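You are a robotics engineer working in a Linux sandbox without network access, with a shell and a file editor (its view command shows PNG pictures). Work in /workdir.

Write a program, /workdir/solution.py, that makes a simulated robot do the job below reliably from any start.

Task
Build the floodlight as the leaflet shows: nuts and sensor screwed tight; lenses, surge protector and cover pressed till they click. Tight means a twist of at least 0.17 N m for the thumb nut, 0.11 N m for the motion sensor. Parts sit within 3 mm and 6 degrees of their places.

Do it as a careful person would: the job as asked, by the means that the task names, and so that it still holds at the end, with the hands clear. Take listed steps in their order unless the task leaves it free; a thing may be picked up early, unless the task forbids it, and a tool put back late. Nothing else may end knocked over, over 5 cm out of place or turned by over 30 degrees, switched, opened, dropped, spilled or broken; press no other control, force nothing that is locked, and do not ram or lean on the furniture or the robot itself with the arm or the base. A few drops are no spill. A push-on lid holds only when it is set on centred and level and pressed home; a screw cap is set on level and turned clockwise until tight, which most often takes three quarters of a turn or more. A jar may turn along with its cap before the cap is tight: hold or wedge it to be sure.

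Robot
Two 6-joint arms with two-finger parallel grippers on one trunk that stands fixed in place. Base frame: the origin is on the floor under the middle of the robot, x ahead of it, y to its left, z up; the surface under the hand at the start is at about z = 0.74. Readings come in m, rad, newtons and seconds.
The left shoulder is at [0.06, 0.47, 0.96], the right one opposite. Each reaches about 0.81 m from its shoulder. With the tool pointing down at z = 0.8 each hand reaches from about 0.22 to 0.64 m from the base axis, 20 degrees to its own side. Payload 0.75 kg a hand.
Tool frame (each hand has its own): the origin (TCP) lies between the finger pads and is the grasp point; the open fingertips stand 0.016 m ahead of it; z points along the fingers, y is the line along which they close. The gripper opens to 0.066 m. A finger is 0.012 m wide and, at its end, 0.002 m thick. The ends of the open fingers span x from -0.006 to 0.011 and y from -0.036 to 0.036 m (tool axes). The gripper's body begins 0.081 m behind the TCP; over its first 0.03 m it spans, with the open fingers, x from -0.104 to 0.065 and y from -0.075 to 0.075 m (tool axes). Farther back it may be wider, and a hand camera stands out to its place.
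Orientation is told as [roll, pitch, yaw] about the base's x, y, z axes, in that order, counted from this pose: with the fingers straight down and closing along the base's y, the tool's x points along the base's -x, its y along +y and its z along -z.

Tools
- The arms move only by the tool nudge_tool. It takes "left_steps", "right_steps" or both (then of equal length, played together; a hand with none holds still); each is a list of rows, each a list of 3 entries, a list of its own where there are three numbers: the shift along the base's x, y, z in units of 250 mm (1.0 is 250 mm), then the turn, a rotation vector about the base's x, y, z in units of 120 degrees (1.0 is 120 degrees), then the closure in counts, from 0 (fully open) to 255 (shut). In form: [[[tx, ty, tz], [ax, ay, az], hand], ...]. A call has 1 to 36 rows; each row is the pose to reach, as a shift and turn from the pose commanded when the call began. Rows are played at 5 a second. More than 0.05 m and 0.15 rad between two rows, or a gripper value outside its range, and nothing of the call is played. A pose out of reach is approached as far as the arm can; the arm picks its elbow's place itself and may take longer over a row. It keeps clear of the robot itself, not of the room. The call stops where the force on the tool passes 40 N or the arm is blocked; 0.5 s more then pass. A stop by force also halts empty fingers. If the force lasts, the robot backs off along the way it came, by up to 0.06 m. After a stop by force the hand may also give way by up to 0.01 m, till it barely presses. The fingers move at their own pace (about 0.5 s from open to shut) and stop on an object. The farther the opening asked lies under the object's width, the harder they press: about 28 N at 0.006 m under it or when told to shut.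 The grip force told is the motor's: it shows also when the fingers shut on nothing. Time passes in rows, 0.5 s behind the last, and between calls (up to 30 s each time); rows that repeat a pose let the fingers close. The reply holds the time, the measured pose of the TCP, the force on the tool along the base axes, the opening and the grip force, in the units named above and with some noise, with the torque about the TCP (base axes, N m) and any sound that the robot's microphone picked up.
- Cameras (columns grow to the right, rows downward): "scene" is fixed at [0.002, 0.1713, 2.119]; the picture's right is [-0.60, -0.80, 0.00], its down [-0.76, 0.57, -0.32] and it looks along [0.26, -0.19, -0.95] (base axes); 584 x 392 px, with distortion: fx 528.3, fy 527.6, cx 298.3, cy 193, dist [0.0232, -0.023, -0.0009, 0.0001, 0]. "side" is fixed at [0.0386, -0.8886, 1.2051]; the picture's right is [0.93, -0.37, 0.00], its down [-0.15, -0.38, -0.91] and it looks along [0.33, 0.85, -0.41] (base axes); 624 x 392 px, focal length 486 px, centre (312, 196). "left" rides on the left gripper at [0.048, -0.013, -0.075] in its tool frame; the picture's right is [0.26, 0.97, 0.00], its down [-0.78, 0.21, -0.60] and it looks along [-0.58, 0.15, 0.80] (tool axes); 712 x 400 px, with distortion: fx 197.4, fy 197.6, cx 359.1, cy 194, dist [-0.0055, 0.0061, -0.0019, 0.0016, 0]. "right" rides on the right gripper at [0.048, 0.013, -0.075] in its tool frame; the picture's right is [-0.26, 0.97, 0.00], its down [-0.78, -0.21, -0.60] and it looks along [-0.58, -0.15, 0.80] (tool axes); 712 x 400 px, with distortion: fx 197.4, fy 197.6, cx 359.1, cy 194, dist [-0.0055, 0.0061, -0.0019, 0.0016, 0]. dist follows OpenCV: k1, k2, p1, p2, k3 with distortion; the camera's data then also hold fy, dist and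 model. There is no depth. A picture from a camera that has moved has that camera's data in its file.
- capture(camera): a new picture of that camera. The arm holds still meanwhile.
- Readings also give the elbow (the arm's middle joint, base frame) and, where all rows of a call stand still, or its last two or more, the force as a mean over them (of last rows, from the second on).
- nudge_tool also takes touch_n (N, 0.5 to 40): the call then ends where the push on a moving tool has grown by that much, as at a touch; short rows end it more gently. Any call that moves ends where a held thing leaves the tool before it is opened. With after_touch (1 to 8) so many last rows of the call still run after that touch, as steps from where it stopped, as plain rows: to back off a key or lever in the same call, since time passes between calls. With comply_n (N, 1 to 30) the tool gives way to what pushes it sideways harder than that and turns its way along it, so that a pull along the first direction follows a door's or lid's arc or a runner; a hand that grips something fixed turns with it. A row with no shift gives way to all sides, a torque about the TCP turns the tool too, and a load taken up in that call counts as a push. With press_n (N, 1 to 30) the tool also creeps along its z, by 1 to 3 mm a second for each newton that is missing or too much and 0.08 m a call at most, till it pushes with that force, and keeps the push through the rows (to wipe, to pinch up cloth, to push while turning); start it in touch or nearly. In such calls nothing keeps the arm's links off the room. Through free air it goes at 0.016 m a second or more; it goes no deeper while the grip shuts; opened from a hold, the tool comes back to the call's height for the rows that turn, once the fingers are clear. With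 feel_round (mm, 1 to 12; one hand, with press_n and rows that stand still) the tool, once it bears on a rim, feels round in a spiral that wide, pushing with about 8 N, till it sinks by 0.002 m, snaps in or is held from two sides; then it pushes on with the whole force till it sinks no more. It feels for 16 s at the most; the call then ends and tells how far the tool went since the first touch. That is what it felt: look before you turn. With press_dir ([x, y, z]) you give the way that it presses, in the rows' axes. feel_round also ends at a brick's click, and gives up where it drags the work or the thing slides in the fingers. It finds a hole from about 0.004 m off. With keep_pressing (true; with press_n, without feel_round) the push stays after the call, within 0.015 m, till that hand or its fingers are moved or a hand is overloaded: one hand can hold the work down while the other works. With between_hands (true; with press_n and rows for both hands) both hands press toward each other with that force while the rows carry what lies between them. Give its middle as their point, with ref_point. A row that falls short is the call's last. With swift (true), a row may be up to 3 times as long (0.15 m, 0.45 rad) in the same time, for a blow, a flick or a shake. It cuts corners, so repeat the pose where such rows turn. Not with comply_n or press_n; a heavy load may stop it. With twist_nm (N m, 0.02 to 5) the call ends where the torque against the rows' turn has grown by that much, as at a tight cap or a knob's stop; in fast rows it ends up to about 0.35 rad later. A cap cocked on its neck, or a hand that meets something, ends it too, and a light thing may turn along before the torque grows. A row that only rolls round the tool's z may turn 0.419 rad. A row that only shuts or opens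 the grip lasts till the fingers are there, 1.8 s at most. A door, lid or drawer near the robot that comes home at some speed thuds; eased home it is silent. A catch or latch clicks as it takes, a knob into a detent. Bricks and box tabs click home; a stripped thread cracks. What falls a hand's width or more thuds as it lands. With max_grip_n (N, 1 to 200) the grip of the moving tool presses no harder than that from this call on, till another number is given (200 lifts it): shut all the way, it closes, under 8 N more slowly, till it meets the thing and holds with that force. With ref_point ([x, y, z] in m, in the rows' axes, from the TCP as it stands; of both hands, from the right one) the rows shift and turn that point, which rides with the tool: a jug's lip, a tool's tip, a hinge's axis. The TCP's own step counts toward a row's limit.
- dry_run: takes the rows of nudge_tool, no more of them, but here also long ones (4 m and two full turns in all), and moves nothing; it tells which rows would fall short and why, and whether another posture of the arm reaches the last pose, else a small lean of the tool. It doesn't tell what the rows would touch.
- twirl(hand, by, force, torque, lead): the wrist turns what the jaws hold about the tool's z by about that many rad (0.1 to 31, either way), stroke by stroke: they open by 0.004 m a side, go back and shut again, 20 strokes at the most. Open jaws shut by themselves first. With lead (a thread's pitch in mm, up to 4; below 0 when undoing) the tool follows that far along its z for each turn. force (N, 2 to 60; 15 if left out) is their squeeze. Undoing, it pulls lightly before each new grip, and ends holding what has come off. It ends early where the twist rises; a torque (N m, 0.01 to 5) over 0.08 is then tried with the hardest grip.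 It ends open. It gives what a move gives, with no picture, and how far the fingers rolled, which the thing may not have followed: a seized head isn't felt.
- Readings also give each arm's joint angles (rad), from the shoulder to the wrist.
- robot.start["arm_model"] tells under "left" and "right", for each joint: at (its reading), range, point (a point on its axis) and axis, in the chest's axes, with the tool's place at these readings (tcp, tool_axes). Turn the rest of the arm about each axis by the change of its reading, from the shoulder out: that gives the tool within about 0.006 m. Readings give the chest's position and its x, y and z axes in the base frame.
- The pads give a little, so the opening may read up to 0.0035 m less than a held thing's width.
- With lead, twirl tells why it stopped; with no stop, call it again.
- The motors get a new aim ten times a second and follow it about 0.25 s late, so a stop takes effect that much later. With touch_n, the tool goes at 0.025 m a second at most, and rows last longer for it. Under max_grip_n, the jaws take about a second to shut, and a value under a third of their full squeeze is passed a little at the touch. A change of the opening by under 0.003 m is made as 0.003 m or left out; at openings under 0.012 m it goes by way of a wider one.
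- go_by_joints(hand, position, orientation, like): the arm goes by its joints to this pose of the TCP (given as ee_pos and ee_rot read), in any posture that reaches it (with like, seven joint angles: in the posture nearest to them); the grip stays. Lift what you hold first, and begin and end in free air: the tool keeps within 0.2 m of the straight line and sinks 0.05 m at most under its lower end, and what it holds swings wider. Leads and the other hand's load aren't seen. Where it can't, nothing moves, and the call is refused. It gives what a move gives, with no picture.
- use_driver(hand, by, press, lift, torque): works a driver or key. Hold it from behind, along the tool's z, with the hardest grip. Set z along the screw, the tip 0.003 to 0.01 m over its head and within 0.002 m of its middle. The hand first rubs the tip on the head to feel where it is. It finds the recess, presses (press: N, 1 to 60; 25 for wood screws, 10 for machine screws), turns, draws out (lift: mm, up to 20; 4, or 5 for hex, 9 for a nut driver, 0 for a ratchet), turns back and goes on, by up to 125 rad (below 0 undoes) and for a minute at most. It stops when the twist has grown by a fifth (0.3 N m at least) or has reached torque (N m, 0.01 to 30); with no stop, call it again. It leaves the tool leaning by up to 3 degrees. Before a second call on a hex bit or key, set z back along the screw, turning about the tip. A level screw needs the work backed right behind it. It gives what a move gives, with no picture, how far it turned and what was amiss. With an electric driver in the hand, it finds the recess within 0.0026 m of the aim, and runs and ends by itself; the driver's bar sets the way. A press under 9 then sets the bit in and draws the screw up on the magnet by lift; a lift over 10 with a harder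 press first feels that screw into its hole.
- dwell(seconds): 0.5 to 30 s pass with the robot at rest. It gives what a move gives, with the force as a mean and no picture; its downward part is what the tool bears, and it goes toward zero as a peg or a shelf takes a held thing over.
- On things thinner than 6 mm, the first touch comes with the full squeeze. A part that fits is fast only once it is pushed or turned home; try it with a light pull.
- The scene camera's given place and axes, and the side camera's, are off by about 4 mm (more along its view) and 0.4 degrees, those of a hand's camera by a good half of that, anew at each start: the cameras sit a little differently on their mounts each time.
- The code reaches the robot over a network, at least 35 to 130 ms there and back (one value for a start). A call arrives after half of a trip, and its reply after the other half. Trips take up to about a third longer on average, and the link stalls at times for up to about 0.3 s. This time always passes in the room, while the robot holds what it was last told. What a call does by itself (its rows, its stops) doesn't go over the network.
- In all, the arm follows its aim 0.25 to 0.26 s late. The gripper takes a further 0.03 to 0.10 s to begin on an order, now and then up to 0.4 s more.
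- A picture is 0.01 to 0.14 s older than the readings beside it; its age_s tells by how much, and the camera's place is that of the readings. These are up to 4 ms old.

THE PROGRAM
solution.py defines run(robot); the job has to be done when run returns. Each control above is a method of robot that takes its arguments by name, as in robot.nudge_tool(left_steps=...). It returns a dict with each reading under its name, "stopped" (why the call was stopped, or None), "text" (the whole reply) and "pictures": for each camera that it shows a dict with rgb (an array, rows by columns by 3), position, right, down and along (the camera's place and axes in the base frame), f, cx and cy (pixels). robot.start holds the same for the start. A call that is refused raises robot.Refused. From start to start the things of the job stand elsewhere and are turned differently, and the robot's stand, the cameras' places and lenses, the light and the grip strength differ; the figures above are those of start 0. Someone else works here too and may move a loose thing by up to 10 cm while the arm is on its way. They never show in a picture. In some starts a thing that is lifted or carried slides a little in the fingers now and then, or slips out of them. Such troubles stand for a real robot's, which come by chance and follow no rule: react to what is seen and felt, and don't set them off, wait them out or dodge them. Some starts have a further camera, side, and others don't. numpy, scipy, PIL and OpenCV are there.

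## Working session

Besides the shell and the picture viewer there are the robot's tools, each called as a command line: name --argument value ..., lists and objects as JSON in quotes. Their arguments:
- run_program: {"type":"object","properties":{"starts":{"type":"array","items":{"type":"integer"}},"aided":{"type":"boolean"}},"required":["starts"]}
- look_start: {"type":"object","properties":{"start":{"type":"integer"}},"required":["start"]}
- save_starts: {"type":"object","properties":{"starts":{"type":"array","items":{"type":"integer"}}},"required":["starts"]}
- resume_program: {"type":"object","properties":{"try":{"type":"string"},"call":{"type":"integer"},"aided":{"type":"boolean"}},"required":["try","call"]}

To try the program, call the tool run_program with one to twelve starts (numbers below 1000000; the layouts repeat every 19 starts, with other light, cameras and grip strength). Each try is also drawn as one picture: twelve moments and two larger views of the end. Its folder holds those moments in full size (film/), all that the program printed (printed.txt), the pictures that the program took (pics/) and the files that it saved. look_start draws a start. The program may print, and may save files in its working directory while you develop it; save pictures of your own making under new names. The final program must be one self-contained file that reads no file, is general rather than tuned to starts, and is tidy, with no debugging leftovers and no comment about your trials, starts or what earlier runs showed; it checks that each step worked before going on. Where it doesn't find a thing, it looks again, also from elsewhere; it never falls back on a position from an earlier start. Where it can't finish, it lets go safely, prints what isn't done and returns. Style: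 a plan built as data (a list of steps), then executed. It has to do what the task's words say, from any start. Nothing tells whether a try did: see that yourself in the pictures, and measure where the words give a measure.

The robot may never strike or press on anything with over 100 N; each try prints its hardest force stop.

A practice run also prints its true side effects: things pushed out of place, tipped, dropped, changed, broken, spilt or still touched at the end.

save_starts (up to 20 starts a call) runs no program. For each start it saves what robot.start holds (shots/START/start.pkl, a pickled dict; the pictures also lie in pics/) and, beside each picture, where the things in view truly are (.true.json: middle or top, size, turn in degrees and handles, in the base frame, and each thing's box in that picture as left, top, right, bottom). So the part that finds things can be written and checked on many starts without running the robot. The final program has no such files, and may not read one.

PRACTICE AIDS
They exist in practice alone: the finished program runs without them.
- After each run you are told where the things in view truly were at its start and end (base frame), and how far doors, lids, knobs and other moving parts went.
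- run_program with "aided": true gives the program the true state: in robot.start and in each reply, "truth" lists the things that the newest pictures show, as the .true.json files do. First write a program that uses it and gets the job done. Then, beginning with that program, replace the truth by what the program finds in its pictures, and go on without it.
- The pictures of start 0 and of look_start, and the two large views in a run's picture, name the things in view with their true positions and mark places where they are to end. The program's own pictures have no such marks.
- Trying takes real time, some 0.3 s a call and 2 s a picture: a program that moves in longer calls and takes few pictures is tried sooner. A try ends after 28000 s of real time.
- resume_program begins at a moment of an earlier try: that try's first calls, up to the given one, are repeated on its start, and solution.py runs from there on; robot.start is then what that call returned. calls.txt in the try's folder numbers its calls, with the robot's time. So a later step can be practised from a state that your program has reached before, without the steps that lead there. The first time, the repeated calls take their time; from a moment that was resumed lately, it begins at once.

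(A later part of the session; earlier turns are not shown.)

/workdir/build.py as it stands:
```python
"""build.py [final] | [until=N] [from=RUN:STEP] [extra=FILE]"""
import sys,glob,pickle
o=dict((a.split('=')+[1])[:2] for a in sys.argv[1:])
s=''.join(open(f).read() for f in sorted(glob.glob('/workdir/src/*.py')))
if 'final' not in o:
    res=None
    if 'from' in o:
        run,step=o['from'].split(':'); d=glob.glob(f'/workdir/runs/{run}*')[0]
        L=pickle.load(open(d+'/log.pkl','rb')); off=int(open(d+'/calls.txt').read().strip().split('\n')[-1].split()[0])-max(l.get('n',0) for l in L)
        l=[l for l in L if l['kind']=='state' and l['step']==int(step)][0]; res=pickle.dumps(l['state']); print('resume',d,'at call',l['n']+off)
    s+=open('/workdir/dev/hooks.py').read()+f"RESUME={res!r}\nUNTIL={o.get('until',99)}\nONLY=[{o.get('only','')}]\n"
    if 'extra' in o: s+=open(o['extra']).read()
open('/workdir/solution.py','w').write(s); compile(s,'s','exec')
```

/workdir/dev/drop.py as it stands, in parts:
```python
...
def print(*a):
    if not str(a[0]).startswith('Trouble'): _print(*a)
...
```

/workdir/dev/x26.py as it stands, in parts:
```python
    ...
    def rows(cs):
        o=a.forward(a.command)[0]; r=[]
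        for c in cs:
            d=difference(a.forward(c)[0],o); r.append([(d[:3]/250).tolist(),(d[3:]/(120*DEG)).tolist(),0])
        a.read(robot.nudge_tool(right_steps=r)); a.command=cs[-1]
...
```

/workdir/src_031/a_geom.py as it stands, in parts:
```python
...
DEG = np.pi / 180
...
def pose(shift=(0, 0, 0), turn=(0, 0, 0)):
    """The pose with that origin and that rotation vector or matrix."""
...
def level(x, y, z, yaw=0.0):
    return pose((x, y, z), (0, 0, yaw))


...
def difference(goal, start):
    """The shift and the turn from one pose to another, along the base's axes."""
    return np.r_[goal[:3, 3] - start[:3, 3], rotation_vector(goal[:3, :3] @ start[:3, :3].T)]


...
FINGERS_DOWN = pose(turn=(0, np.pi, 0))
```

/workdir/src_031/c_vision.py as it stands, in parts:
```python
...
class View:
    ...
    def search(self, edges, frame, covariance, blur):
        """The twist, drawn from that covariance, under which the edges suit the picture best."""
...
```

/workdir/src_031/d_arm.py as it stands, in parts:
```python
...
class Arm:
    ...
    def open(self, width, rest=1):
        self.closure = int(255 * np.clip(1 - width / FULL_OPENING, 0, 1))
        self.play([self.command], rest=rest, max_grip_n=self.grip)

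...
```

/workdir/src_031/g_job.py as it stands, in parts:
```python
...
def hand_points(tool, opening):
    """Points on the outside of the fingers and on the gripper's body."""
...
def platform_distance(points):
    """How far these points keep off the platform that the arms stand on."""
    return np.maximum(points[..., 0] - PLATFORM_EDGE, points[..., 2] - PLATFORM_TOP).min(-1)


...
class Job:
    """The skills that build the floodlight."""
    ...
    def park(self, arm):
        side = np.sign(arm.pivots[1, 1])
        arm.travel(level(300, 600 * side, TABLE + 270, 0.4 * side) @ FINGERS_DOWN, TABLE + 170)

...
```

View /workdir/v/a.png

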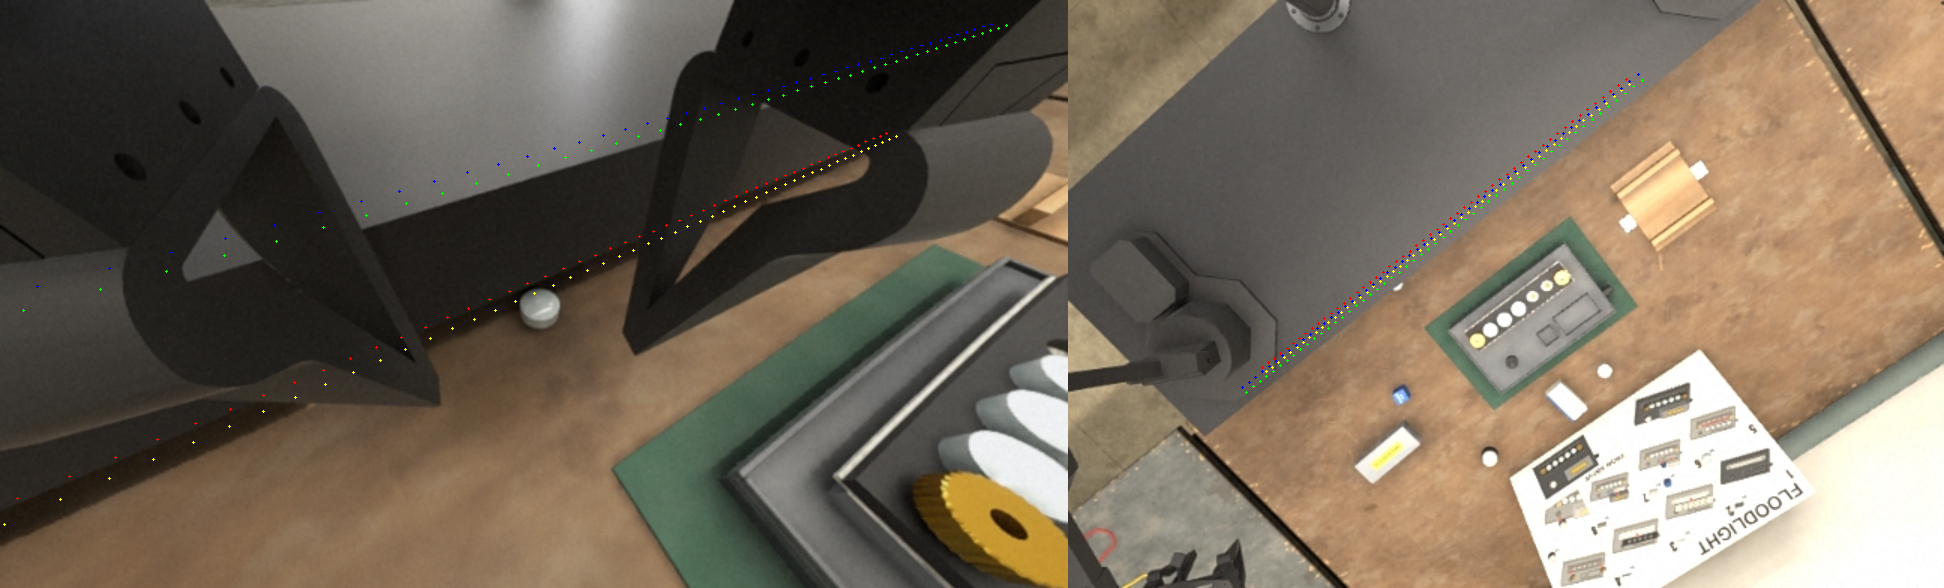

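```bash
cd /workdir/dev && cat x5.py | head -40; grep -h "robot" ../runs/009*/printed.txt | head -5 | cut -c1-400; cat ed.py
```

```text
def _run(robot):
    j=Job(robot); j.park(j.arms[0]); D=[]; rng=np.random.default_rng(1)
    P=(320,-150,880); robot.go_by_joints(hand='right',position=[x/1000 for x in P],orientation=[0,0,1.0]); O=level(*P,1.0)@FINGERS_DOWN
    C=[(yaw,0,747,0) for yaw in range(0,181,15)]+[(yaw,0,z,0) for yaw in (0,90,180) for z in (737,755,762,770,780)]+[(yaw,lean,747,0) for yaw in (0,30,60,120,150,180) for lean in (-25,-12,12,25)]+[(90,0,747,120),(60,0,747,120)]
    for yaw,lean,z,g in C:
        lo,hi=160,320
        for i in range(6):
            x=(lo+hi)/2; rows=[]
            for G in (level(x+70,-150,860,yaw*DEG),level(x,-150,z,yaw*DEG)):
                c=difference(G@pose(turn=(0,lean*DEG,0))@FINGERS_DOWN@pose((0,0,-12)),O); rows.append([(c[:3]/250).tolist(),(c[3:]/120/DEG).tolist(),g])
            t=robot.r.dry_run(right_steps=rows)['text']
            if 'every row' in t: hi=x
            else: lo=x
        D.append((yaw,lean,z,g,hi))
    pickle.dump(D,open('r.pkl','wb')); say(' '.join('%d,%d,%d,%d:%d'%d for d in D))
def edit(p,*pairs):
    import glob
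    p=glob.glob('/workdir/src/'+p+'*')[0] if '/' not in p else p
    s=open(p).read()
    for pair in pairs:
        if len(pair)==3:
            a,z,b=pair; assert s.count(a)==1,(p,a,s.count(a)); i=s.index(a); j=s.index(z,i); s=s[:i]+b+s[j:]
        else:
            a,b=pair; assert s.count(a)==1,(p,a,s.count(a)); s=s.replace(a,b)
    open(p,'w').write(s)
```

```bash
cd /workdir && cat > dev/x30.py <<'EOF'
def _run(robot):
    j=Job(robot); j.park(j.arms[0]); D=[]
    P=(320,-150,880); robot.go_by_joints(hand='right',position=[x/1000 for x in P],orientation=[0,0,1.5]); O=level(*P,1.5)@FINGERS_DOWN
    C=[(yaw,lean,z,110) for yaw in (0,90,150,180) for lean in (0,15,30,45,55) for z in (746,753)]
    for yaw,lean,z,g in C:
        lo,hi=140,268; why=''
        for i in range(6):
            x=(lo+hi)/2; rows=[]
            for G in (pose((x+70,-150,860),(0,lean*DEG,0)),pose((x,-150,z),(0,lean*DEG,0))):
                c=difference(G@level(0,0,0,yaw*DEG)@FINGERS_DOWN@pose((0,0,-12)),O); rows.append([(c[:3]/250).tolist(),(c[3:]/120/DEG).tolist(),g])
            t=robot.r.dry_run(right_steps=rows)['text']
            if 'every row' in t: hi=x
            else: lo=x; why=t
        T=pose((hi,-150,z),(0,lean*DEG,0))@level(0,0,0,yaw*DEG)@FINGERS_DOWN@pose((0,0,-12))
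        print(yaw,lean,z,hi,'model %.0f'%platform_distance(hand_points(T,37)),why[-70:].replace('\n',' ') if z==746 else '')
EOF
python3 build.py extra=dev/x30.py
```

```text
(no output)
```

run_program --starts '[88]' --aided true

```text
start 88: the program ran to its end; ended at 28 s after 242 calls; force stops 0; side effects: none; picture: runs/032_start88/film.png
truly, at the start (base frame, m): diode board middle [0.342, 0.202, 0.757], turned 0.0 degrees; lens plate middle [0.34, 0.269, 0.759], turned 4.0 degrees; lamp driver middle [0.534, -0.103, 0.751], turned 6.0 degrees; thumb nut middle [0.248, 0.033, 0.746], turned 36.0 degrees; thumb nut middle [0.209, 0.097, 0.746], turned 82.0 degrees; frosted lens middle [0.227, -0.238, 0.749], turned 132.0 degrees; frosted lens middle [0.53, -0.016, 0.749], turned 154.0 degrees; frosted lens middle [0.262, -0.362, 0.749], turned -145.0 degrees; frosted lens middle [0.443, -0.306, 0.749], turned -38.0 degrees; frosted lens middle [0.283, -0.485, 0.749], turned -138.0 degrees; surge protector middle [0.342, -0.329, 0.752], turned 171.0 degrees; gear cover middle [0.413, -0.419, 0.755], turned 93.0 degrees; motion sensor middle [0.537, -0.281, 0.755], turned -60.0 degrees; floodlight body middle [0.372, -0.051, 0.766], turned -90.0 degrees; leaflet middle [0.697, -0.072, 0.873], turned -91.0 degrees
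truly, at the end (base frame, m): diode board middle [0.342, 0.202, 0.757], turned 0.0 degrees; lens plate middle [0.34, 0.269, 0.759], turned 4.0 degrees; lamp driver middle [0.534, -0.103, 0.751], turned 6.0 degrees; thumb nut middle [0.248, 0.033, 0.746], turned 36.0 degrees; thumb nut middle [0.209, 0.097, 0.746], turned 82.0 degrees; frosted lens middle [0.227, -0.238, 0.749], turned 132.0 degrees; frosted lens middle [0.53, -0.016, 0.749], turned 154.0 degrees; frosted lens middle [0.262, -0.362, 0.749], turned -145.0 degrees; frosted lens middle [0.443, -0.306, 0.749], turned -38.0 degrees; frosted lens middle [0.283, -0.485, 0.749], turned -138.0 degrees; surge protector middle [0.342, -0.329, 0.752], turned 171.0 degrees; gear cover middle [0.413, -0.419, 0.755], turned 93.0 degrees; motion sensor middle [0.537, -0.281, 0.755], turned -60.0 degrees; floodlight body middle [0.372, -0.051, 0.766], turned -90.0 degrees; leaflet middle [0.697, -0.072, 0.873], turned -91.0 degrees; open polybag middle [0.363, 0.91, 0.779]
0 0 746 236.0 model -2  with the tool turned by [-0.192, 0.192, 0.0] rad about the base axes)
0 0 753 206.0 model 1 
0 15 746 190.0 model 1 ith the tool turned by [-0.175, 0.192, 0.052] rad about the base axes)
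0 15 753 190.0 model 1 
0 30 746 182.0 model -7 0.006 m and 0.0 rad; another posture of the arm reaches the last pose)
0 30 753 184.0 model -5 
0 45 746 178.0 model -10 0.025 m and 0.0 rad; another posture of the arm reaches the last pose)
0 45 753 180.0 model -8 
0 55 746 178.0 model -9 0.024 m and 0.0 rad; another posture of the arm reaches the last pose)
0 55 753 180.0 model -7 
90 0 746 252.0 model -1  with the tool turned by [-0.192, 0.192, 0.0] rad about the base axes)
90 0 753 238.0 model 1 
90 15 746 220.0 model 2 ith the tool turned by [-0.175, 0.192, 0.052] rad about the base axes)
90 15 753 220.0 model 2 
90 30 746 208.0 model 9 oes with the tool turned by [0.0, 0.524, 0.0] rad about the base axes)
90 30 753 208.0 model 9 
90 45 746 204.0 model 8 oes with the tool turned by [0.0, 0.262, 0.0] rad about the base axes)
90 45 753 206.0 model 10 
90 55 746 202.0 model 8 ith the tool turned by [-0.105, 0.192, 0.157] rad about the base axes)
90 55 753 202.0 model 8 
150 0 746 230.0 model -6 s with the tool turned by [-0.227, 0.14, 0.0] rad about the base axes)
150 0 753 230.0 model -0 
150 15 746 212.0 model 1 with the tool turned by [-0.227, 0.14, 0.052] rad about the base axes)
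150 15 753 212.0 model 1 
150 30 746 196.0 model 4 with the tool turned by [-0.192, 0.14, 0.105] rad about the base axes)
150 30 753 196.0 model 4 
150 45 746 190.0 model -0 ith the tool turned by [-0.175, -0.07, 0.175] rad about the base axes)
150 45 753 192.0 model 2 
150 55 746 188.0 model -1 0.014 m and 0.0 rad; another posture of the arm reaches the last pose)
150 55 753 190.0 model 1 
180 0 746 206.0 model 2  with the tool turned by [-0.192, 0.192, 0.0] rad about the base axes)
180 0 753 206.0 model 2 
180 15 746 188.0 model 2 ith the tool turned by [-0.175, 0.192, 0.052] rad about the base axes)
180 15 753 188.0 model 2 
180 30 746 178.0 model -5 oes with the tool turned by [0.0, 0.262, 0.0] rad about the base axes)
180 30 753 178.0 model -5 
180 45 746 172.0 model -11 0.007 m and 0.0 rad; another posture of the arm reaches the last pose)
180 45 753 174.0 model -9 
180 55 746 168.0 model -15  0.03 m and 0.0 rad; another posture of the arm reaches the last pose)
180 55 753 172.0 model -11 
calls 2 clock 5.1
```

```bash
cd /workdir; ./lg 031_start83 0 1 "xxx" | sed -n 12,60p | cut -c1-220
```

```text
 33 71.2 mv l [396. 257. 775.] miss [0.1 -0.5 1. -0. -0.1 0. ] e [2 2 4 -2 0 3]
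 34 72.1 st [0.7 -0.4 1.4 -0.1] e [2 1 5 -3 -2 2] F [2 -1 4]
 35 73.0 st 0 [-1. 0.6 -0.3 0. ] e [2 13 5 -3 -1 3] F [0 0 0]
 36 74.4 open (0,) 42.90 32.50
 37 77.5 TEXT nudge_tool ['stopped in row 10 (left hand): the held thing left the tool; the commanded pose is now the measured one']
 38 78.5 TROUBLE the left arm has stopped in row 10 (left hand): the held thing left the tool; the commanded pose is now the measured one
 39 79.3 st 0 [-0. 0. -0. 0.] e [0 18 10 -1 -4 1] F [4 -4 -1]
 40 80.8 open (8.0,) 8.00 0.00
 41 82.7 mv l [392. 131. 874.] miss [0.5 -0.3 -1.5 -0.2 0.1 -0.2] e [-2 34 15 4 -3 -7]
 42 85.9 mv l [297. 595. 1014.] miss [-2.8 -5. 4. 0.3 -0.7 -0.3] e [13 -5 15 1 3 7]
 43 85.9 fit body 0.64 [-0.1 -0.1 0. 0. 0. 0. ]
 43 85.9 SURVEY 13 of 13 [] body [423.7 -3.7 -0.2] []
 43 85.9 PICK diode board [393. 178. 742.] tilt 3 left lean 5 yaw -11.25 cost 29.22
 44 92.6 mv l [363. 184. 854.] miss [-4.4 1.1 1.4 0.2 -0.1 -0.3] e [6 -8 31 -6 -1 6]
 45 92.6 fit board/0 0.99 [-0.6 0.9 1.7 0.2 -0. 1.7]
 45 92.6 found 0.99 [393.9 178. 743.6] slant 0 true [-2.2 0.3 -2.1 3. -10. ]
 46 95.8 mv l [392. 177. 771.] miss [-1.3 -1.3 -1. -0. 0.2 -0.3] e [4 7 15 4 1 -5]
 47 95.8 fit board/0 0.97 [-0. 1.3 -1.3 0.7 -0.3 0. ]
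 47 95.8 found 0.97 [395.1 177.8 742.3] slant 0 true [-3.5 0.5 -0.8 3. -10. ]
 48 97.0 mv l [393. 177. 768.] miss [-0.9 -0.9 -0.8 -0. 0.2 -0.2] e [3 7 14 4 1 -4]
 49 97.8 st [0.4 -0. -0.9 0.3] e [3 7 14 -1 -1 4] F [-7 8 4]
 50 98.7 st 0 [1.3 -0.9 0. 0. ] e [2 14 12 -1 -4 4] F [1 -1 0]
 51 99.5 st [1.7 -1.1 -0.9 0.3] e [2 13 13 -1 -12 8] F [0 -1 -1]
 52 100.5 st [0.2 0.2 -1.2 -0.3] e [3 14 12 -5 -8 5] F [-1 0 -2]
 53 101.3 st 0 [-0.2 0.1 0. 0.1] e [2 14 13 -1 -7 2] F [-1 1 -1]
 54 102.4 st 1 [-1. 0.9 7.4 -0.3] e [1 -1 12 3 0 -3] F [-6 5 4]
 55 103.2 st 1 [-0.8 0.7 7.3 -0.4] e [1 -8 11 3 8 -6] F [-8 6 14]
 56 104.1 st 4 [-0.7 0.6 7.3 -0.5] e [1 -13 8 3 8 -8] F [-11 11 18]
 56 104.1 LEFT 6.25
 57 105.4 TEXT nudge_tool ['stopped in row 1 (left hand): the force on the tool passed its limit at 40 N (the readings are from after the stop); the commanded pose is now the measured one']
 58 106.2 TROUBLE the left arm has stopped in row 1 (left hand): the force on the tool passed its limit at 40 N (the readings are from after the stop); the commanded pose is now the measured one
 59 107.1 st 0 [0.1 0.1 0.1 -0. ] e [0 17 9 -2 2 2] F [-5 3 -1]
 60 108.5 open (8.0,) 8.00 0.20
 61 110.4 mv l [392. 169. 808.] miss [-0.2 -1.1 0.1 -0.2 0.1 0.1] e [0 30 14 4 1 1]
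 62 114.0 mv l [297. 599. 1015.] miss [-2.8 -0.7 4.8 0.2 -0.4 0.1] e [-1 4 4 0 9 0]
 63 114.0 fit body 0.64 [-0.1 -0.1 0. 0. 0. 0. ]
 63 114.0 SURVEY 13 of 13 [] body [423.7 -3.7 -0.2] []
 63 114.0 PICK diode board [393. 182. 742.] tilt 3 left lean 16 yaw 168.75 cost 58.20
 64 125.2 mv l [419. 175. 848.] miss [-0.3 -1.2 -1.3 0. -0.3 0.2] e [2 5 20 -2 -9 7]
 65 125.2 fit board/0 0.98 [0.4 -5.1 2.3 -0. 0. 1. ]
 65 125.2 found 0.98 [398. 181.1 744.1] slant 0 true [-4.3 0.2 -2.6 3. -10. ]
 66 128.6 mv l [400. 181. 774.] miss [-0.9 1. 2.3 -0.4 0.1 -0.2] e [-4 -5 14 4 -2 -8]
 67 128.6 fit board/0 0.99 [0.3 0.8 -0.7 -0.4 0.2 0.1]
 67 128.6 found 0.99 [397.2 181.5 743.3] slant 0 true [-3.5 -0.2 -1.8 3. -10. ]
 68 129.8 mv l [399. 182. 770.] miss [-1. 1.1 1.6 -0.2 0.4 -0.2] e [-3 0 8 5 5 -8]
 69 130.6 st [0.1 1.1 0.6 -0.1] e [-2 3 10 -1 3 -4] F [-4 4 4]
 70 131.6 st [0.1 -0.4 0.4 -0. ] e [0 14 9 -4 1 0] F [-5 4 0]
 71 132.4 st 0 [-0.2 -0.3 0.1 -0. ] e [1 14 9 -4 1 1] F [-6 6 1]
 72 133.6 st 1 [1.8 -1.7 6.1 -0.3] e [0 -1 9 -3 -6 -6] F [-4 4 6]
```

```bash
cd /workdir && ./lg 031_start87 2 3 "turn|open|fit body" | sed -n 1,135p | cut -c1-170
```

```text
 99 159.0 STEP 2 thumb nut
 100 163.8 mv l [297. 597. 1013.] miss [-3. -3.3 3.5 0.4 -0.7 -0.1] e [7 -3 16 0 0 3]
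 101 163.8 SURVEY 11 of 11 [] body [428.5 85.4 -0.1] []
 101 163.8 PICK thumb nut [274. 42. 740.] tilt 0 left lean 4 yaw -60.00 cost 1.25
 102 169.6 mv l [270. 49. 814.] miss [-2.1 3.9 -2.1 0.5 0.2 -0. ] e [0 2 18 0 -1 0]
 103 169.6 fit nut/2 0.99 [-1.3 2.3 -0.2 -0. -0. 0. ]
 103 169.6 found 0.99 [276.3 40.7 739.8] slant 0 true [-1.2 1.1 0.2 0. -122. ]
 104 171.1 mv l [274. 43. 778.] miss [-1.8 1.9 -0.1 0.3 0.2 0.1] e [3 2 22 2 4 2]
 105 171.1 fit nut/0 0.97 [0.2 -0.9 1.1 -0. -0.1 0. ]
 105 171.1 found 0.97 [275.7 41.4 740.9] slant 0 true [-0.6 0.4 -0.9 0. -122. ]
 106 172.6 mv l [275. 43. 766.] miss [-0.6 0.5 0.5 -0.1 0.1 0.1] e [-1 2 8 2 -1 0]
 107 173.3 st [-1.4 2.1 -1. 0.2] e [-1 6 9 3 5 3] F [-2 5 4]
 108 174.1 st [-0.1 0.5 -1.2 -0.2] e [-1 13 9 2 3 -2] F [0 1 2]
 109 174.9 st 0 [0.1 -0.1 0.1 -0. ] e [-1 13 9 2 4 -2] F [-1 2 1]
 111 179.5 TEXT nudge_tool ['stopped in row 12 (left hand): the held thing left the tool; the commanded pose is now the measured one']
 112 180.3 TROUBLE the left arm has stopped in row 12 (left hand): the held thing left the tool; the commanded pose is now the measured one
 113 181.0 st 0 [0.1 -0. 0.1 -0. ] e [0 19 10 0 0 0] F [-4 7 -2]
 115 184.3 mv l [391. -2. 879.] miss [0.2 0. -1.5 -0.2 -0.2 -0. ] e [1 31 26 -1 -12 0]
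 116 188.2 mv l [297. 600. 1013.] miss [-3.3 -0.2 3.2 0.5 -0.7 0.1] e [-2 1 13 -2 -2 -1]
 117 188.2 SURVEY 11 of 11 [] body [428.5 85.4 -0.1] []
 117 188.2 PICK thumb nut [316. 0. 740.] tilt 0 left lean 4 yaw -45.00 cost 1.87
 118 194.6 mv l [312. 7. 814.] miss [-1.6 4.4 -2.9 0.5 0.3 -0.2] e [-2 0 23 1 -5 -5]
 119 194.6 fit nut/2 0.78 [-2.6 4.2 0.2 0. 0. -0. ]
 119 194.6 found 0.99 [319.3 -0.7 742.1] slant 0 true [0.8 0.5 -0.6 16. -113. ]
 120 205.9 mv l [319. 2. 780.] miss [-0. 1.6 0.1 0.4 0. -0. ] e [1 4 17 -4 5 1]
 121 205.9 fit nut/1 1.00 [-1.3 2.1 -0.2 8.4 5. -0.7]
 121 205.9 found 1.00 [319.6 -0.7 741.7] slant 0 true [0.6 0.5 -0.2 16. -113. ]
 122 207.5 mv l [319. 1. 766.] miss [-0.2 0.9 -0.5 0.1 -0.1 0.1] e [2 3 9 -3 -3 4]
 123 208.3 st [-1. 2.5 -1.8 0.1] e [1 7 11 -3 2 5] F [-3 6 4]
 124 209.1 st [0.3 0.1 -1.5 0. ] e [1 14 11 -4 0 5] F [1 -3 1]
 125 209.9 st 0 [0. 0. -0.1 0. ] e [1 14 11 -4 0 5] F [1 -3 1]
 127 213.8 mv l [391. -1. 834.] miss [-0.2 1.6 1.4 -0.2 -0.2 0.3] e [-1 5 29 -1 -12 4]
 128 213.8 fit nut/0 0.74 [0.5 2.5 1.5 12. 0.3 -0. ]
 128 213.8 TROUBLE the thumb nut sits askew in the fingers
 128 213.8 PUT [300. 120. 740.] tilt 0
 129 218.0 mv l [301. 119. 771.] miss [-0.3 0.5 -0.6 0.3 0.3 0.3] e [-1 8 0 3 7 2]
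 130 218.8 st 1 [0.2 -0.1 14.1 0.3] e [-1 5 0 2 3 3] F [2 -1 4] z 7.1 true [-0.1 0.9 -0.6 10. -137. ]
 131 219.6 st 1 [-0.1 0. 9.1 0.2] e [-1 3 1 4 5 0] F [1 -2 4] z 2.1 true [0.2 0.8 -0.6 10. -137. ]
 132 220.3 st 1 [0.4 0.3 6.6 0.2] e [-1 -3 1 0 10 2] F [0 2 10] z -0.4 true [0.7 0.5 0.9 3. -135. ]
 133 221.1 st 1 [0.5 0.2 6.5 0.3] e [-1 -8 1 1 15 4] F [-2 4 15] z -0.5 true [0.6 -0.4 1. 3. -135. ]
 134 221.9 st 4 [0.5 0. 6.5 0.4] e [-1 -14 -1 1 16 4] F [-3 5 19] z -0.5 true [0.6 -0.2 1. 3. -135. ]
 134 221.9 LEFT 4.98
 135 222.8 st 0 [-0. 0. 0.1 -0.1] e [0 13 2 -2 2 7] F [3 -2 1]
 137 225.9 mv l [302. 117. 801.] miss [1.2 -1.6 -0.7 -0.2 0. -0.1] e [-1 34 10 2 -2 -4]
 138 226.7 st 0 [0.5 0. 0.2 -0. ] e [-2 21 9 0 2 -3] F [2 -2 -1]
 140 229.9 mv l [304. 116. 846.] miss [1. -0.7 -0.2 -0.3 -0.1 -0.2] e [0 29 16 0 -6 -4]
 141 233.8 mv l [296. 598. 1012.] miss [-4.1 -2.2 2.4 0.4 -0.5 0. ] e [2 -2 18 -2 -1 1]
 142 233.8 SURVEY 11 of 11 [] body [428.3 85.6 0.2] []
 142 233.8 PICK thumb nut [300. 120. 740.] tilt 0 left lean 4 yaw -60.00 cost 1.39
 143 239.4 mv l [297. 126. 817.] miss [-1. 2.5 0.4 0.2 0. -0.1] e [-1 -1 13 -2 0 -1]
 144 239.4 fit nut/2 0.99 [-1. 0.4 -0.7 -0. -0. -0. ]
 144 239.4 found 0.99 [301.1 120.2 739.3] slant 0 true [0. 0.6 0.7 0. -135. ]
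 145 250.6 mv l [300. 123. 777.] miss [-0.4 2. 0.2 0.3 0.2 0. ] e [0 2 10 0 5 -2]
 146 250.6 fit nut/1 1.00 [-0. 0.4 1.4 -0. -0.1 0. ]
 146 250.6 found 1.00 [301.4 119.9 740.7] slant 0 true [-0.2 0.9 -0.7 0. -135. ]
 147 251.8 mv l [301. 122. 765.] miss [-0.2 1.3 0. 0.4 0.3 0. ] e [-2 5 10 2 10 -3]
 148 252.6 st [0.6 -1.1 0.5 0.1] e [-1 5 7 2 8 -1] F [-3 5 4]
 149 253.3 st [0.5 -1.3 0.5 0.2] e [-2 11 8 5 1 -2] F [-3 5 1]
 150 254.1 st [0.6 -1.4 0.6 -0. ] e [-2 12 7 7 -2 -5] F [-1 1 -1]
 151 254.9 st [0.5 -1.3 0.6 -0.1] e [-2 13 6 9 -5 -8] F [2 -3 -1]
 152 255.6 st [-0.4 0.1 0.5 -0.1] e [-2 12 7 10 -3 -10] F [0 -1 -1]
 153 256.4 st 0 [-0. -0. -0. -0.] e [-2 12 7 10 -3 -10] F [0 1 0]
 155 261.1 mv l [391. -1. 838.] miss [0.7 0.7 3.2 -0.2 -0.1 -0.3] e [-2 10 14 0 0 -7]
 156 261.1 fit nut/0 0.96 [0.2 -1. 1.1 0.1 0.1 -0. ]
 156 261.1 held [1.1 -0.2 20. ] part [-37.3 -87.6 78. 0.2 -0.4 -135.2] true [-0.6 -0.4 -2. 1. -121. ]
 157 263.0 mv l [392. -2. 822.] miss [-0.9 0.5 -0.5 0.2 0.1 -0.2] e [2 5 17 0 3 -3]
 158 263.0 fit nut/1 0.96 [0.1 -0.1 0.2 0. 0. 0. ]
 158 263.0 held [1.2 -0.3 19.7] part [-37.4 -87.9 61.6 -0.4 0.7 -135.3] true [-0.4 -0.9 -1.6 0. -121. ]
 159 264.2 st [0. 0.1 -0.1 0. ] e [2 4 15 1 2 -2] F [-8 11 3] z 56.2 true [-0.2 -0.7 -2.2 0. -120. ]
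 160 265.0 st 1 [0.2 -0.8 1.9 0. ] e [2 2 10 0 4 -1] F [-7 9 5] z 52.2 true [0.6 -0.8 -2.2 0. -120. ]
 161 265.8 st 1 [1.5 -2.1 11.9 0.1] e [2 -6 10 1 2 0] F [-7 8 10] z 52.2 true [0.3 -0.5 -2.2 0. -120. ]
 162 266.5 st 1 [1.5 -2.2 11.9 0.1] e [2 -6 9 1 2 0] F [-7 9 8] z 52.2 true [0.2 -1.4 -2.2 0. -120. ]
 162 266.5 LEFT 12.52
 163 268.5 mv l [392. -2. 819.] miss [-0.4 0.1 -3.3 0.2 0.1 -0.1] e [1 40 14 -1 0 0]
 164 268.5 fit nut/1 0.96 [0. -0. 0.1 0. 0. -0. ]
 164 268.5 held [1.2 -0.4 19.7] part [-36.9 -88.2 58.7 -0.4 0.9 -135.1] true [-0. -0.6 -1.7 1. -121. ]
 165 270.4 st 1 [0.2 -0.2 1.8 -0.1] e [1 -2 14 -1 -1 -2] F [-2 4 7] z 52.2 true [0.6 -0.4 -2.2 1. -121. ]
 166 271.2 st 1 [0.2 -0.3 11.8 -0.1] e [1 -6 14 -1 2 -2] F [-7 10 9] z 52.1 true [0.6 -0.3 -2.1 1. -121. ]
 167 272.0 st 1 [0.3 -0.4 11.8 -0.1] e [1 -6 13 -1 2 -2] F [-5 7 9] z 52.1 true [0.5 -1.2 -2.1 1. -121. ]
 168 272.8 st 4 [0.4 -0.6 11.8 -0.1] e [1 -13 10 -1 -1 -2] F [-1 0 12] z 52.2 true [0.3 -1. -2.2 1. -121. ]
 168 272.8 LEFT 10.56
 169 274.7 mv l [393. -3. 821.] miss [0.1 -0.4 -0.7 0. 0.1 -0.2] e [0 37 12 1 1 -3]
 170 274.7 fit nut/0 0.95 [-0. -0.1 0.1 0.1 0. 0. ]
 170 274.7 held [1.3 -0.3 19.6] part [-36.5 -89.1 61.1 -0.4 0.6 -135.1] true [-0.3 -0.7 -2.1 1. -121. ]
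 171 276.8 st [-0.9 -0.2 -0.8 -0.1] e [0 2 18 5 -6 -5] F [-2 2 4] z 55.5 true [0.7 -1.3 -2.5 1. -121. ]
 172 277.6 st [-0.8 -0.1 -1. 0.2] e [0 14 18 7 -6 -2] F [0 0 -1] z 55.3 true [0.6 -0.4 -2.3 1. -120. ]
 173 278.4 st [0.5 1.2 -0.3 0.2] e [0 14 17 0 -1 4] F [-8 11 -1] z 56.0 true [0.3 -0.8 -3. 1. -120. ]
 174 279.1 st [0.8 -0.5 -1.3 -0. ] e [0 15 19 -1 -10 2] F [7 -11 -1] z 55.0 true [-0. -1. -2. 0. -120.]
 175 279.9 st [0.8 -0.5 -1.3 -0.1] e [0 15 19 -2 -13 1] F [2 -4 0] z 55.0 true [-0. -1. -2. 0. -121.]
 176 280.7 st [-0.3 1.3 -0.1 -0. ] e [0 15 15 -4 0 2] F [-8 12 -1] z 56.1 true [0.1 -0.8 -3.1 1. -121. ]
 177 281.4 st [-0.2 -0.3 0.1 -0.1] e [0 14 16 -2 -3 0] F [1 -1 1] z 56.4 true [-0. -1.3 -2.4 0. -120. ]
 178 282.4 st 1 [0.3 -0.8 2. -0.1] e [0 1 12 0 -2 -2] F [-1 2 6] z 52.2 true [0.5 -0.7 -2.2 0. -120. ]
 179 283.2 st 1 [0.5 -1. 11.9 -0.1] e [0 -5 10 0 4 -2] F [-10 16 9] z 52.1 true [0.3 -0.5 -2.1 0. -120. ]
 180 283.9 st 1 [0.7 -1.2 11.8 -0. ] e [0 -6 9 0 4 -1] F [-10 16 11] z 52.0 true [0.2 -1.3 -2. 1. -121. ]
 180 283.9 LEFT 11.19
 181 285.9 mv l [393. -2. 818.] miss [-0.2 0.7 -3.5 0.3 0.2 0. ] e [0 41 13 -1 2 0]
 182 285.9 fit nut/1 0.92 [-0. -0.1 0.1 0. 0. -0. ]
 182 285.9 held [1.4 -0.3 19.5] part [-36.8 -87.8 58.7 -0.4 1.1 -135. ] true [-0.1 -1.2 -2.7 2. -121. ]
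 183 288.0 st 1 [0.8 -1.4 1.6 0. ] e [0 1 9 0 0 1] F [-11 16 8] z 51.9 true [0. -1.4 -2.9 2. -121. ]
 184 288.8 st 1 [1. -1.7 11.6 0. ] e [0 -6 9 0 4 1] F [-10 16 10] z 51.9 true [-0.2 -1. -2.9 2. -121. ]
 185 289.6 st 1 [1.1 -1.9 11.6 0. ] e [0 -5 7 0 5 1] F [-6 9 11] z 51.9 true [0.7 -0.8 -2.9 2. -121. ]
 185 289.6 LEFT 11.79
 186 291.4 mv l [392. -2. 818.] miss [-1.2 0.2 -4.3 0.1 0.1 0. ] e [2 38 10 1 -7 1]
 187 291.4 fit nut/0 0.90 [0. -0.1 -0.2 0. 0. 0. ]
 187 291.4 held [1.5 -0.4 19.8] part [-38.4 -88.1 57.2 -0.5 0.8 -135.2] true [-0.1 -0.7 -2.2 2. -120. ]
 188 292.9 st [-1.2 1.1 0.3 -0.2] e [2 21 15 1 -7 -1] F [6 -10 -1] z 56.6 true [0.3 -0.8 -2.6 2. -120. ]
 189 293.7 st [-1.4 1.4 0.4 -0.2] e [2 21 14 2 0 -5] F [-7 10 -2] z 56.7 true [0.5 -1. -2.7 2. -120. ]
 190 294.5 st [0.6 -0.3 1.2 0.2] e [1 20 14 1 -4 0] F [6 -8 -1] z 57.4 true [0.6 -1.4 -2.4 1. -120. ]
 191 295.2 st [0.2 0.2 1.2 0.2] e [1 21 12 1 -1 2] F [-2 2 -2] z 57.5 true [-0. -0.9 -2.5 1. -120. ]
 192 296.5 st 1 [0.5 -0.2 -0.3 0.1] e [1 0 16 -1 -9 4] F [-2 2 5] z 50.0 true [-0.4 -0.5 -2. 0. -120. ]
 193 297.3 st 1 [0.6 -0.2 9.6 0.1] e [1 -6 15 -1 -4 4] F [-12 17 9] z 49.9 true [-0.4 -0.4 -1.9 0. -120. ]
 194 298.1 st 1 [0.6 -0.2 9.6 0.1] e [1 -6 15 -1 -4 4] F [-12 16 9] z 49.9 true [-0.4 -0.4 -1.9 0. -120. ]
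 195 298.8 st 4 [0.6 -0.3 9.5 0.1] e [1 -10 7 0 -1 3] F [3 -7 15] z 49.8 true [-0.5 -0.3 -1.8 0. -121. ]
 195 298.8 LEFT 8.17
 196 300.8 mv l [393. -2. 819.] miss [-0.4 0. -3.5 0.2 0.2 -0.2] e [2 41 13 1 0 -3]
 197 300.8 fit nut/1 0.81 [-0. -0.9 0.1 0.1 0. 0. ]
 197 300.8 held [2.4 -0.3 19.6] part [-35.4 -88.8 58.6 -0.4 0.9 -134.5] true [0. -0.8 -1.6 0. -121. ]
 198 302.3 st [1.6 -0.5 3.1 0.4] e [2 21 12 -1 -4 3] F [1 0 -2] z 59.4 true [-0.3 -1. -2.4 1. -121. ]
 199 303.1 st [1.5 -0.3 3. 0.2] e [1 22 11 -4 -7 4] F [6 -10 -1] z 59.4 true [-0.2 -1.2 -2.4 1. -121. ]
 200 303.9 st [-0.4 1.2 0.8 0.1] e [2 21 20 -5 -12 6] F [10 -15 -2] z 57.1 true [-0.3 -0.6 -2.1 1. -121. ]
 201 304.7 st [-1.2 1.4 0.6 -0.3] e [1 20 23 -3 -8 0] F [8 -12 -1] z 57.0 true [0.5 -0.8 -2. 1. -122. ]
 202 305.4 st [-0.6 0.4 2. -0.3] e [1 21 16 -1 1 -4] F [-7 10 -2] z 58.4 true [-0.1 -0.8 -2.4 1. -122. ]
 203 306.2 st [-0.1 0.5 2.2 0. ] e [1 20 17 -2 1 -2] F [-2 3 -1] z 58.5 true [0.4 -1. -2.5 1. -121. ]
 204 307.4 st 1 [0.3 -0.8 1.4 0. ] e [1 5 6 0 7 -2] F [-10 14 4] z 51.8 true [-0. -0.6 -1.8 1. -121. ]
 205 308.2 st 1 [0.9 -1.8 11.6 0. ] e [1 -6 6 0 11 -2] F [-7 10 12] z 51.9 true [0.4 -0.7 -1.9 1. -122. ]
 206 308.9 st 1 [1. -2. 11.6 0. ] e [1 -5 4 0 11 -2] F [-7 10 11] z 51.9 true [0.3 -0.5 -1.9 1. -122. ]
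 206 308.9 LEFT 11.83
 207 310.7 mv l [391. -1. 816.] miss [-0.6 1.3 -6.4 0.6 0.3 0.1] e [-2 45 2 -1 1 1]
 208 310.7 fit nut/0 0.82 [0. -0.3 0.3 0.1 0. 0. ]
 208 310.7 held [2.6 -0.4 19.3] part [-37.6 -87. 55.8 -0.4 1.2 -135. ] true [-0. -0.9 -1.8 0. -122. ]
 208 310.7 TROUBLE the thumb nut doesn't go in
 208 310.7 PUT [276. 24. 740.] tilt 0
 209 314.4 mv l [278. 24. 772.] miss [0.7 1. -1.8 -0.1 -0.1 0.1] e [-2 6 9 0 -8 0]
 210 315.1 st 1 [-0.6 3.3 11.6 0.1] e [-1 8 9 -2 -1 3] F [-4 8 3] z 4.6 true [0.7 -0.5 -2.6 0. -136. ]
 211 315.9 st 1 [-1.1 3.5 9.1 0.1] e [-1 -2 9 -1 11 3] F [-4 9 14] z 2.1 true [0.2 0.3 -2.1 0. -136. ]
```

```bash
cd /workdir && cat > dev/n5.py <<'EOF'
import glob,re,sys,numpy as np,collections
R=collections.defaultdict(list)
for run in sys.argv[1:]:
  for f in sorted(glob.glob(f'/workdir/runs/{run}*/log.txt')):
    kind=None; prev='';ins=False
    for l in open(f):
        if ' STEP ' in l: kind=l.split()[-1]; step=l.split()[3]
        if ' held ' in l and 'part' in l: ins=True
        if ' PUT ' in l or ' PICK ' in l: ins=False
        if 'LEFT' in l and ins and 'true [' in prev:
            z=float(re.search(r' z (\S+)',prev).group(1)); t=[float(x) for x in re.search(r'true \[(.*)\]',prev).group(1).split()]
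            R[kind].append((f.split('start')[1].split('/')[0]+'.'+step,z,z+t[2],float(l.split()[-1])))
        if ' st ' in l: prev=l
for k,v in R.items():
    print(k,len(v))
    g=collections.defaultdict(list)
    for tag,z,t,left in v: g[round(t)].append((z,left,tag))
    for t in sorted(g):
        z=np.array([x[0] for x in g[t]]); L=np.array([x[1] for x in g[t]]); print('   true',t,'n',len(z),'z %.1f sd %.1f [%.1f %.1f]'%(z.mean(),z.std(),z.min(),z.max()),'left',np.percentile(L,[0,10,50,90,100]).round(1))
EOF
python3 dev/n5.py 029 030 031
```

```text
board 37
   true 33 n 32 z 33.4 sd 0.3 [32.7 34.2] left [0.3 0.5 1.2 2.  3.5]
   true 49 n 1 z 50.9 sd 0.0 [50.9 50.9] left [18.8 18.8 18.8 18.8 18.8]
   true 50 n 4 z 50.1 sd 0.3 [49.9 50.6] left [18.6 18.7 19.  20.2 20.6]
plate 43
   true 36 n 29 z 37.3 sd 1.3 [36.1 43.8] left [0.6 1.1 1.7 2.8 9. ]
   true 37 n 4 z 38.2 sd 0.3 [37.8 38.7] left [2.  2.2 2.8 2.8 2.8]
   true 43 n 2 z 43.9 sd 0.1 [43.8 44.0] left [8.9 8.9 8.9 8.9 8.9]
   true 44 n 1 z 44.6 sd 0.0 [44.6 44.6] left [9.9 9.9 9.9 9.9 9.9]
   true 49 n 2 z 50.2 sd 0.0 [50.2 50.3] left [15.  15.1 15.7 16.3 16.5]
   true 50 n 5 z 50.5 sd 0.2 [50.3 50.8] left [15.2 15.5 16.  16.8 17. ]
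nut 94
   true 44 n 1 z 46.2 sd 0.0 [46.2 46.2] left [11.6 11.6 11.6 11.6 11.6]
   true 48 n 80 z 48.5 sd 0.8 [46.0 49.9] left [3.8 5.5 7.3 8.1 9. ]
   true 49 n 2 z 51.3 sd 0.6 [50.8 51.9] left [10.1 10.2 10.9 11.6 11.8]
   true 50 n 11 z 51.1 sd 0.7 [50.3 52.2] left [ 8.9 10.1 10.9 12.2 12.5]
lens 169
   true 33 n 1 z 36.5 sd 0.0 [36.5 36.5] left [1.7 1.7 1.7 1.7 1.7]
   true 35 n 1 z 37.7 sd 0.0 [37.7 37.7] left [2.6 2.6 2.6 2.6 2.6]
   true 36 n 8 z 36.8 sd 1.2 [35.8 38.8] left [0.4 0.6 1.3 4.4 4.6]
   true 37 n 140 z 36.9 sd 0.5 [35.8 38.7] left [0.4 0.8 1.6 2.5 3.9]
   true 38 n 1 z 37.4 sd 0.0 [37.4 37.4] left [2.7 2.7 2.7 2.7 2.7]
   true 39 n 6 z 41.5 sd 6.1 [38.2 55.0] left [ 2.8  3.   4.1 12.7 20.8]
   true 40 n 2 z 38.8 sd 0.1 [38.8 38.9] left [3.7 3.9 4.5 5.1 5.3]
   true 41 n 1 z 40.7 sd 0.0 [40.7 40.7] left [6.2 6.2 6.2 6.2 6.2]
   true 42 n 2 z 41.5 sd 0.3 [41.2 41.8] left [7.6 7.7 7.8 7.9 8. ]
   true 55 n 1 z 54.6 sd 0.0 [54.6 54.6] left [21.1 21.1 21.1 21.1 21.1]
   true 56 n 5 z 54.7 sd 0.1 [54.5 54.8] left [21.  21.1 21.4 23.8 24.1]
   true 57 n 1 z 55.5 sd 0.0 [55.5 55.5] left [22.4 22.4 22.4 22.4 22.4]
protector 34
   true 23 n 2 z 22.6 sd 0.4 [22.1 23.0] left [1.  1.  1.1 1.2 1.2]
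   true 24 n 22 z 23.3 sd 0.4 [22.6 24.2] left [0.7 1.1 1.5 2.3 3.5]
   true 25 n 2 z 23.6 sd 0.1 [23.5 23.7] left [1.1 1.1 1.2 1.3 1.3]
   true 27 n 1 z 25.5 sd 0.0 [25.5 25.5] left [5.5 5.5 5.5 5.5 5.5]
   true 28 n 2 z 27.0 sd 0.5 [26.5 27.5] left [6.  6.  6.1 6.2 6.3]
   true 29 n 2 z 28.2 sd 0.2 [28.0 28.4] left [6.  6.2 6.8 7.4 7.6]
   true 30 n 3 z 29.0 sd 0.2 [28.7 29.3] left [6.6 6.7 6.9 7.3 7.4]
driver 33
   true 23 n 29 z 23.0 sd 1.2 [21.3 25.4] left [0.3 0.6 0.9 3.  4.4]
   true 24 n 2 z 23.0 sd 0.3 [22.7 23.4] left [1.  1.  1.1 1.2 1.2]
   true 25 n 1 z 23.2 sd 0.0 [23.2 23.2] left [1.3 1.3 1.3 1.3 1.3]
   true 28 n 1 z 27.3 sd 0.0 [27.3 27.3] left [5.4 5.4 5.4 5.4 5.4]
cover 26
   true 23 n 7 z 23.9 sd 0.5 [22.9 24.6] left [1.4 1.4 2.1 3.1 3.4]
   true 24 n 18 z 24.1 sd 0.4 [23.7 25.1] left [0.9 1.6 2.4 3.3 4.1]
   true 30 n 1 z 30.7 sd 0.0 [30.7 30.7] left [9.2 9.2 9.2 9.2 9.2]
sensor 29
   true 36 n 27 z 36.5 sd 0.7 [34.6 37.5] left [4.9 5.4 6.6 7.3 7.5]
   true 40 n 2 z 39.9 sd 1.0 [38.9 40.9] left [ 9.5  9.6 10.  10.4 10.5]
```

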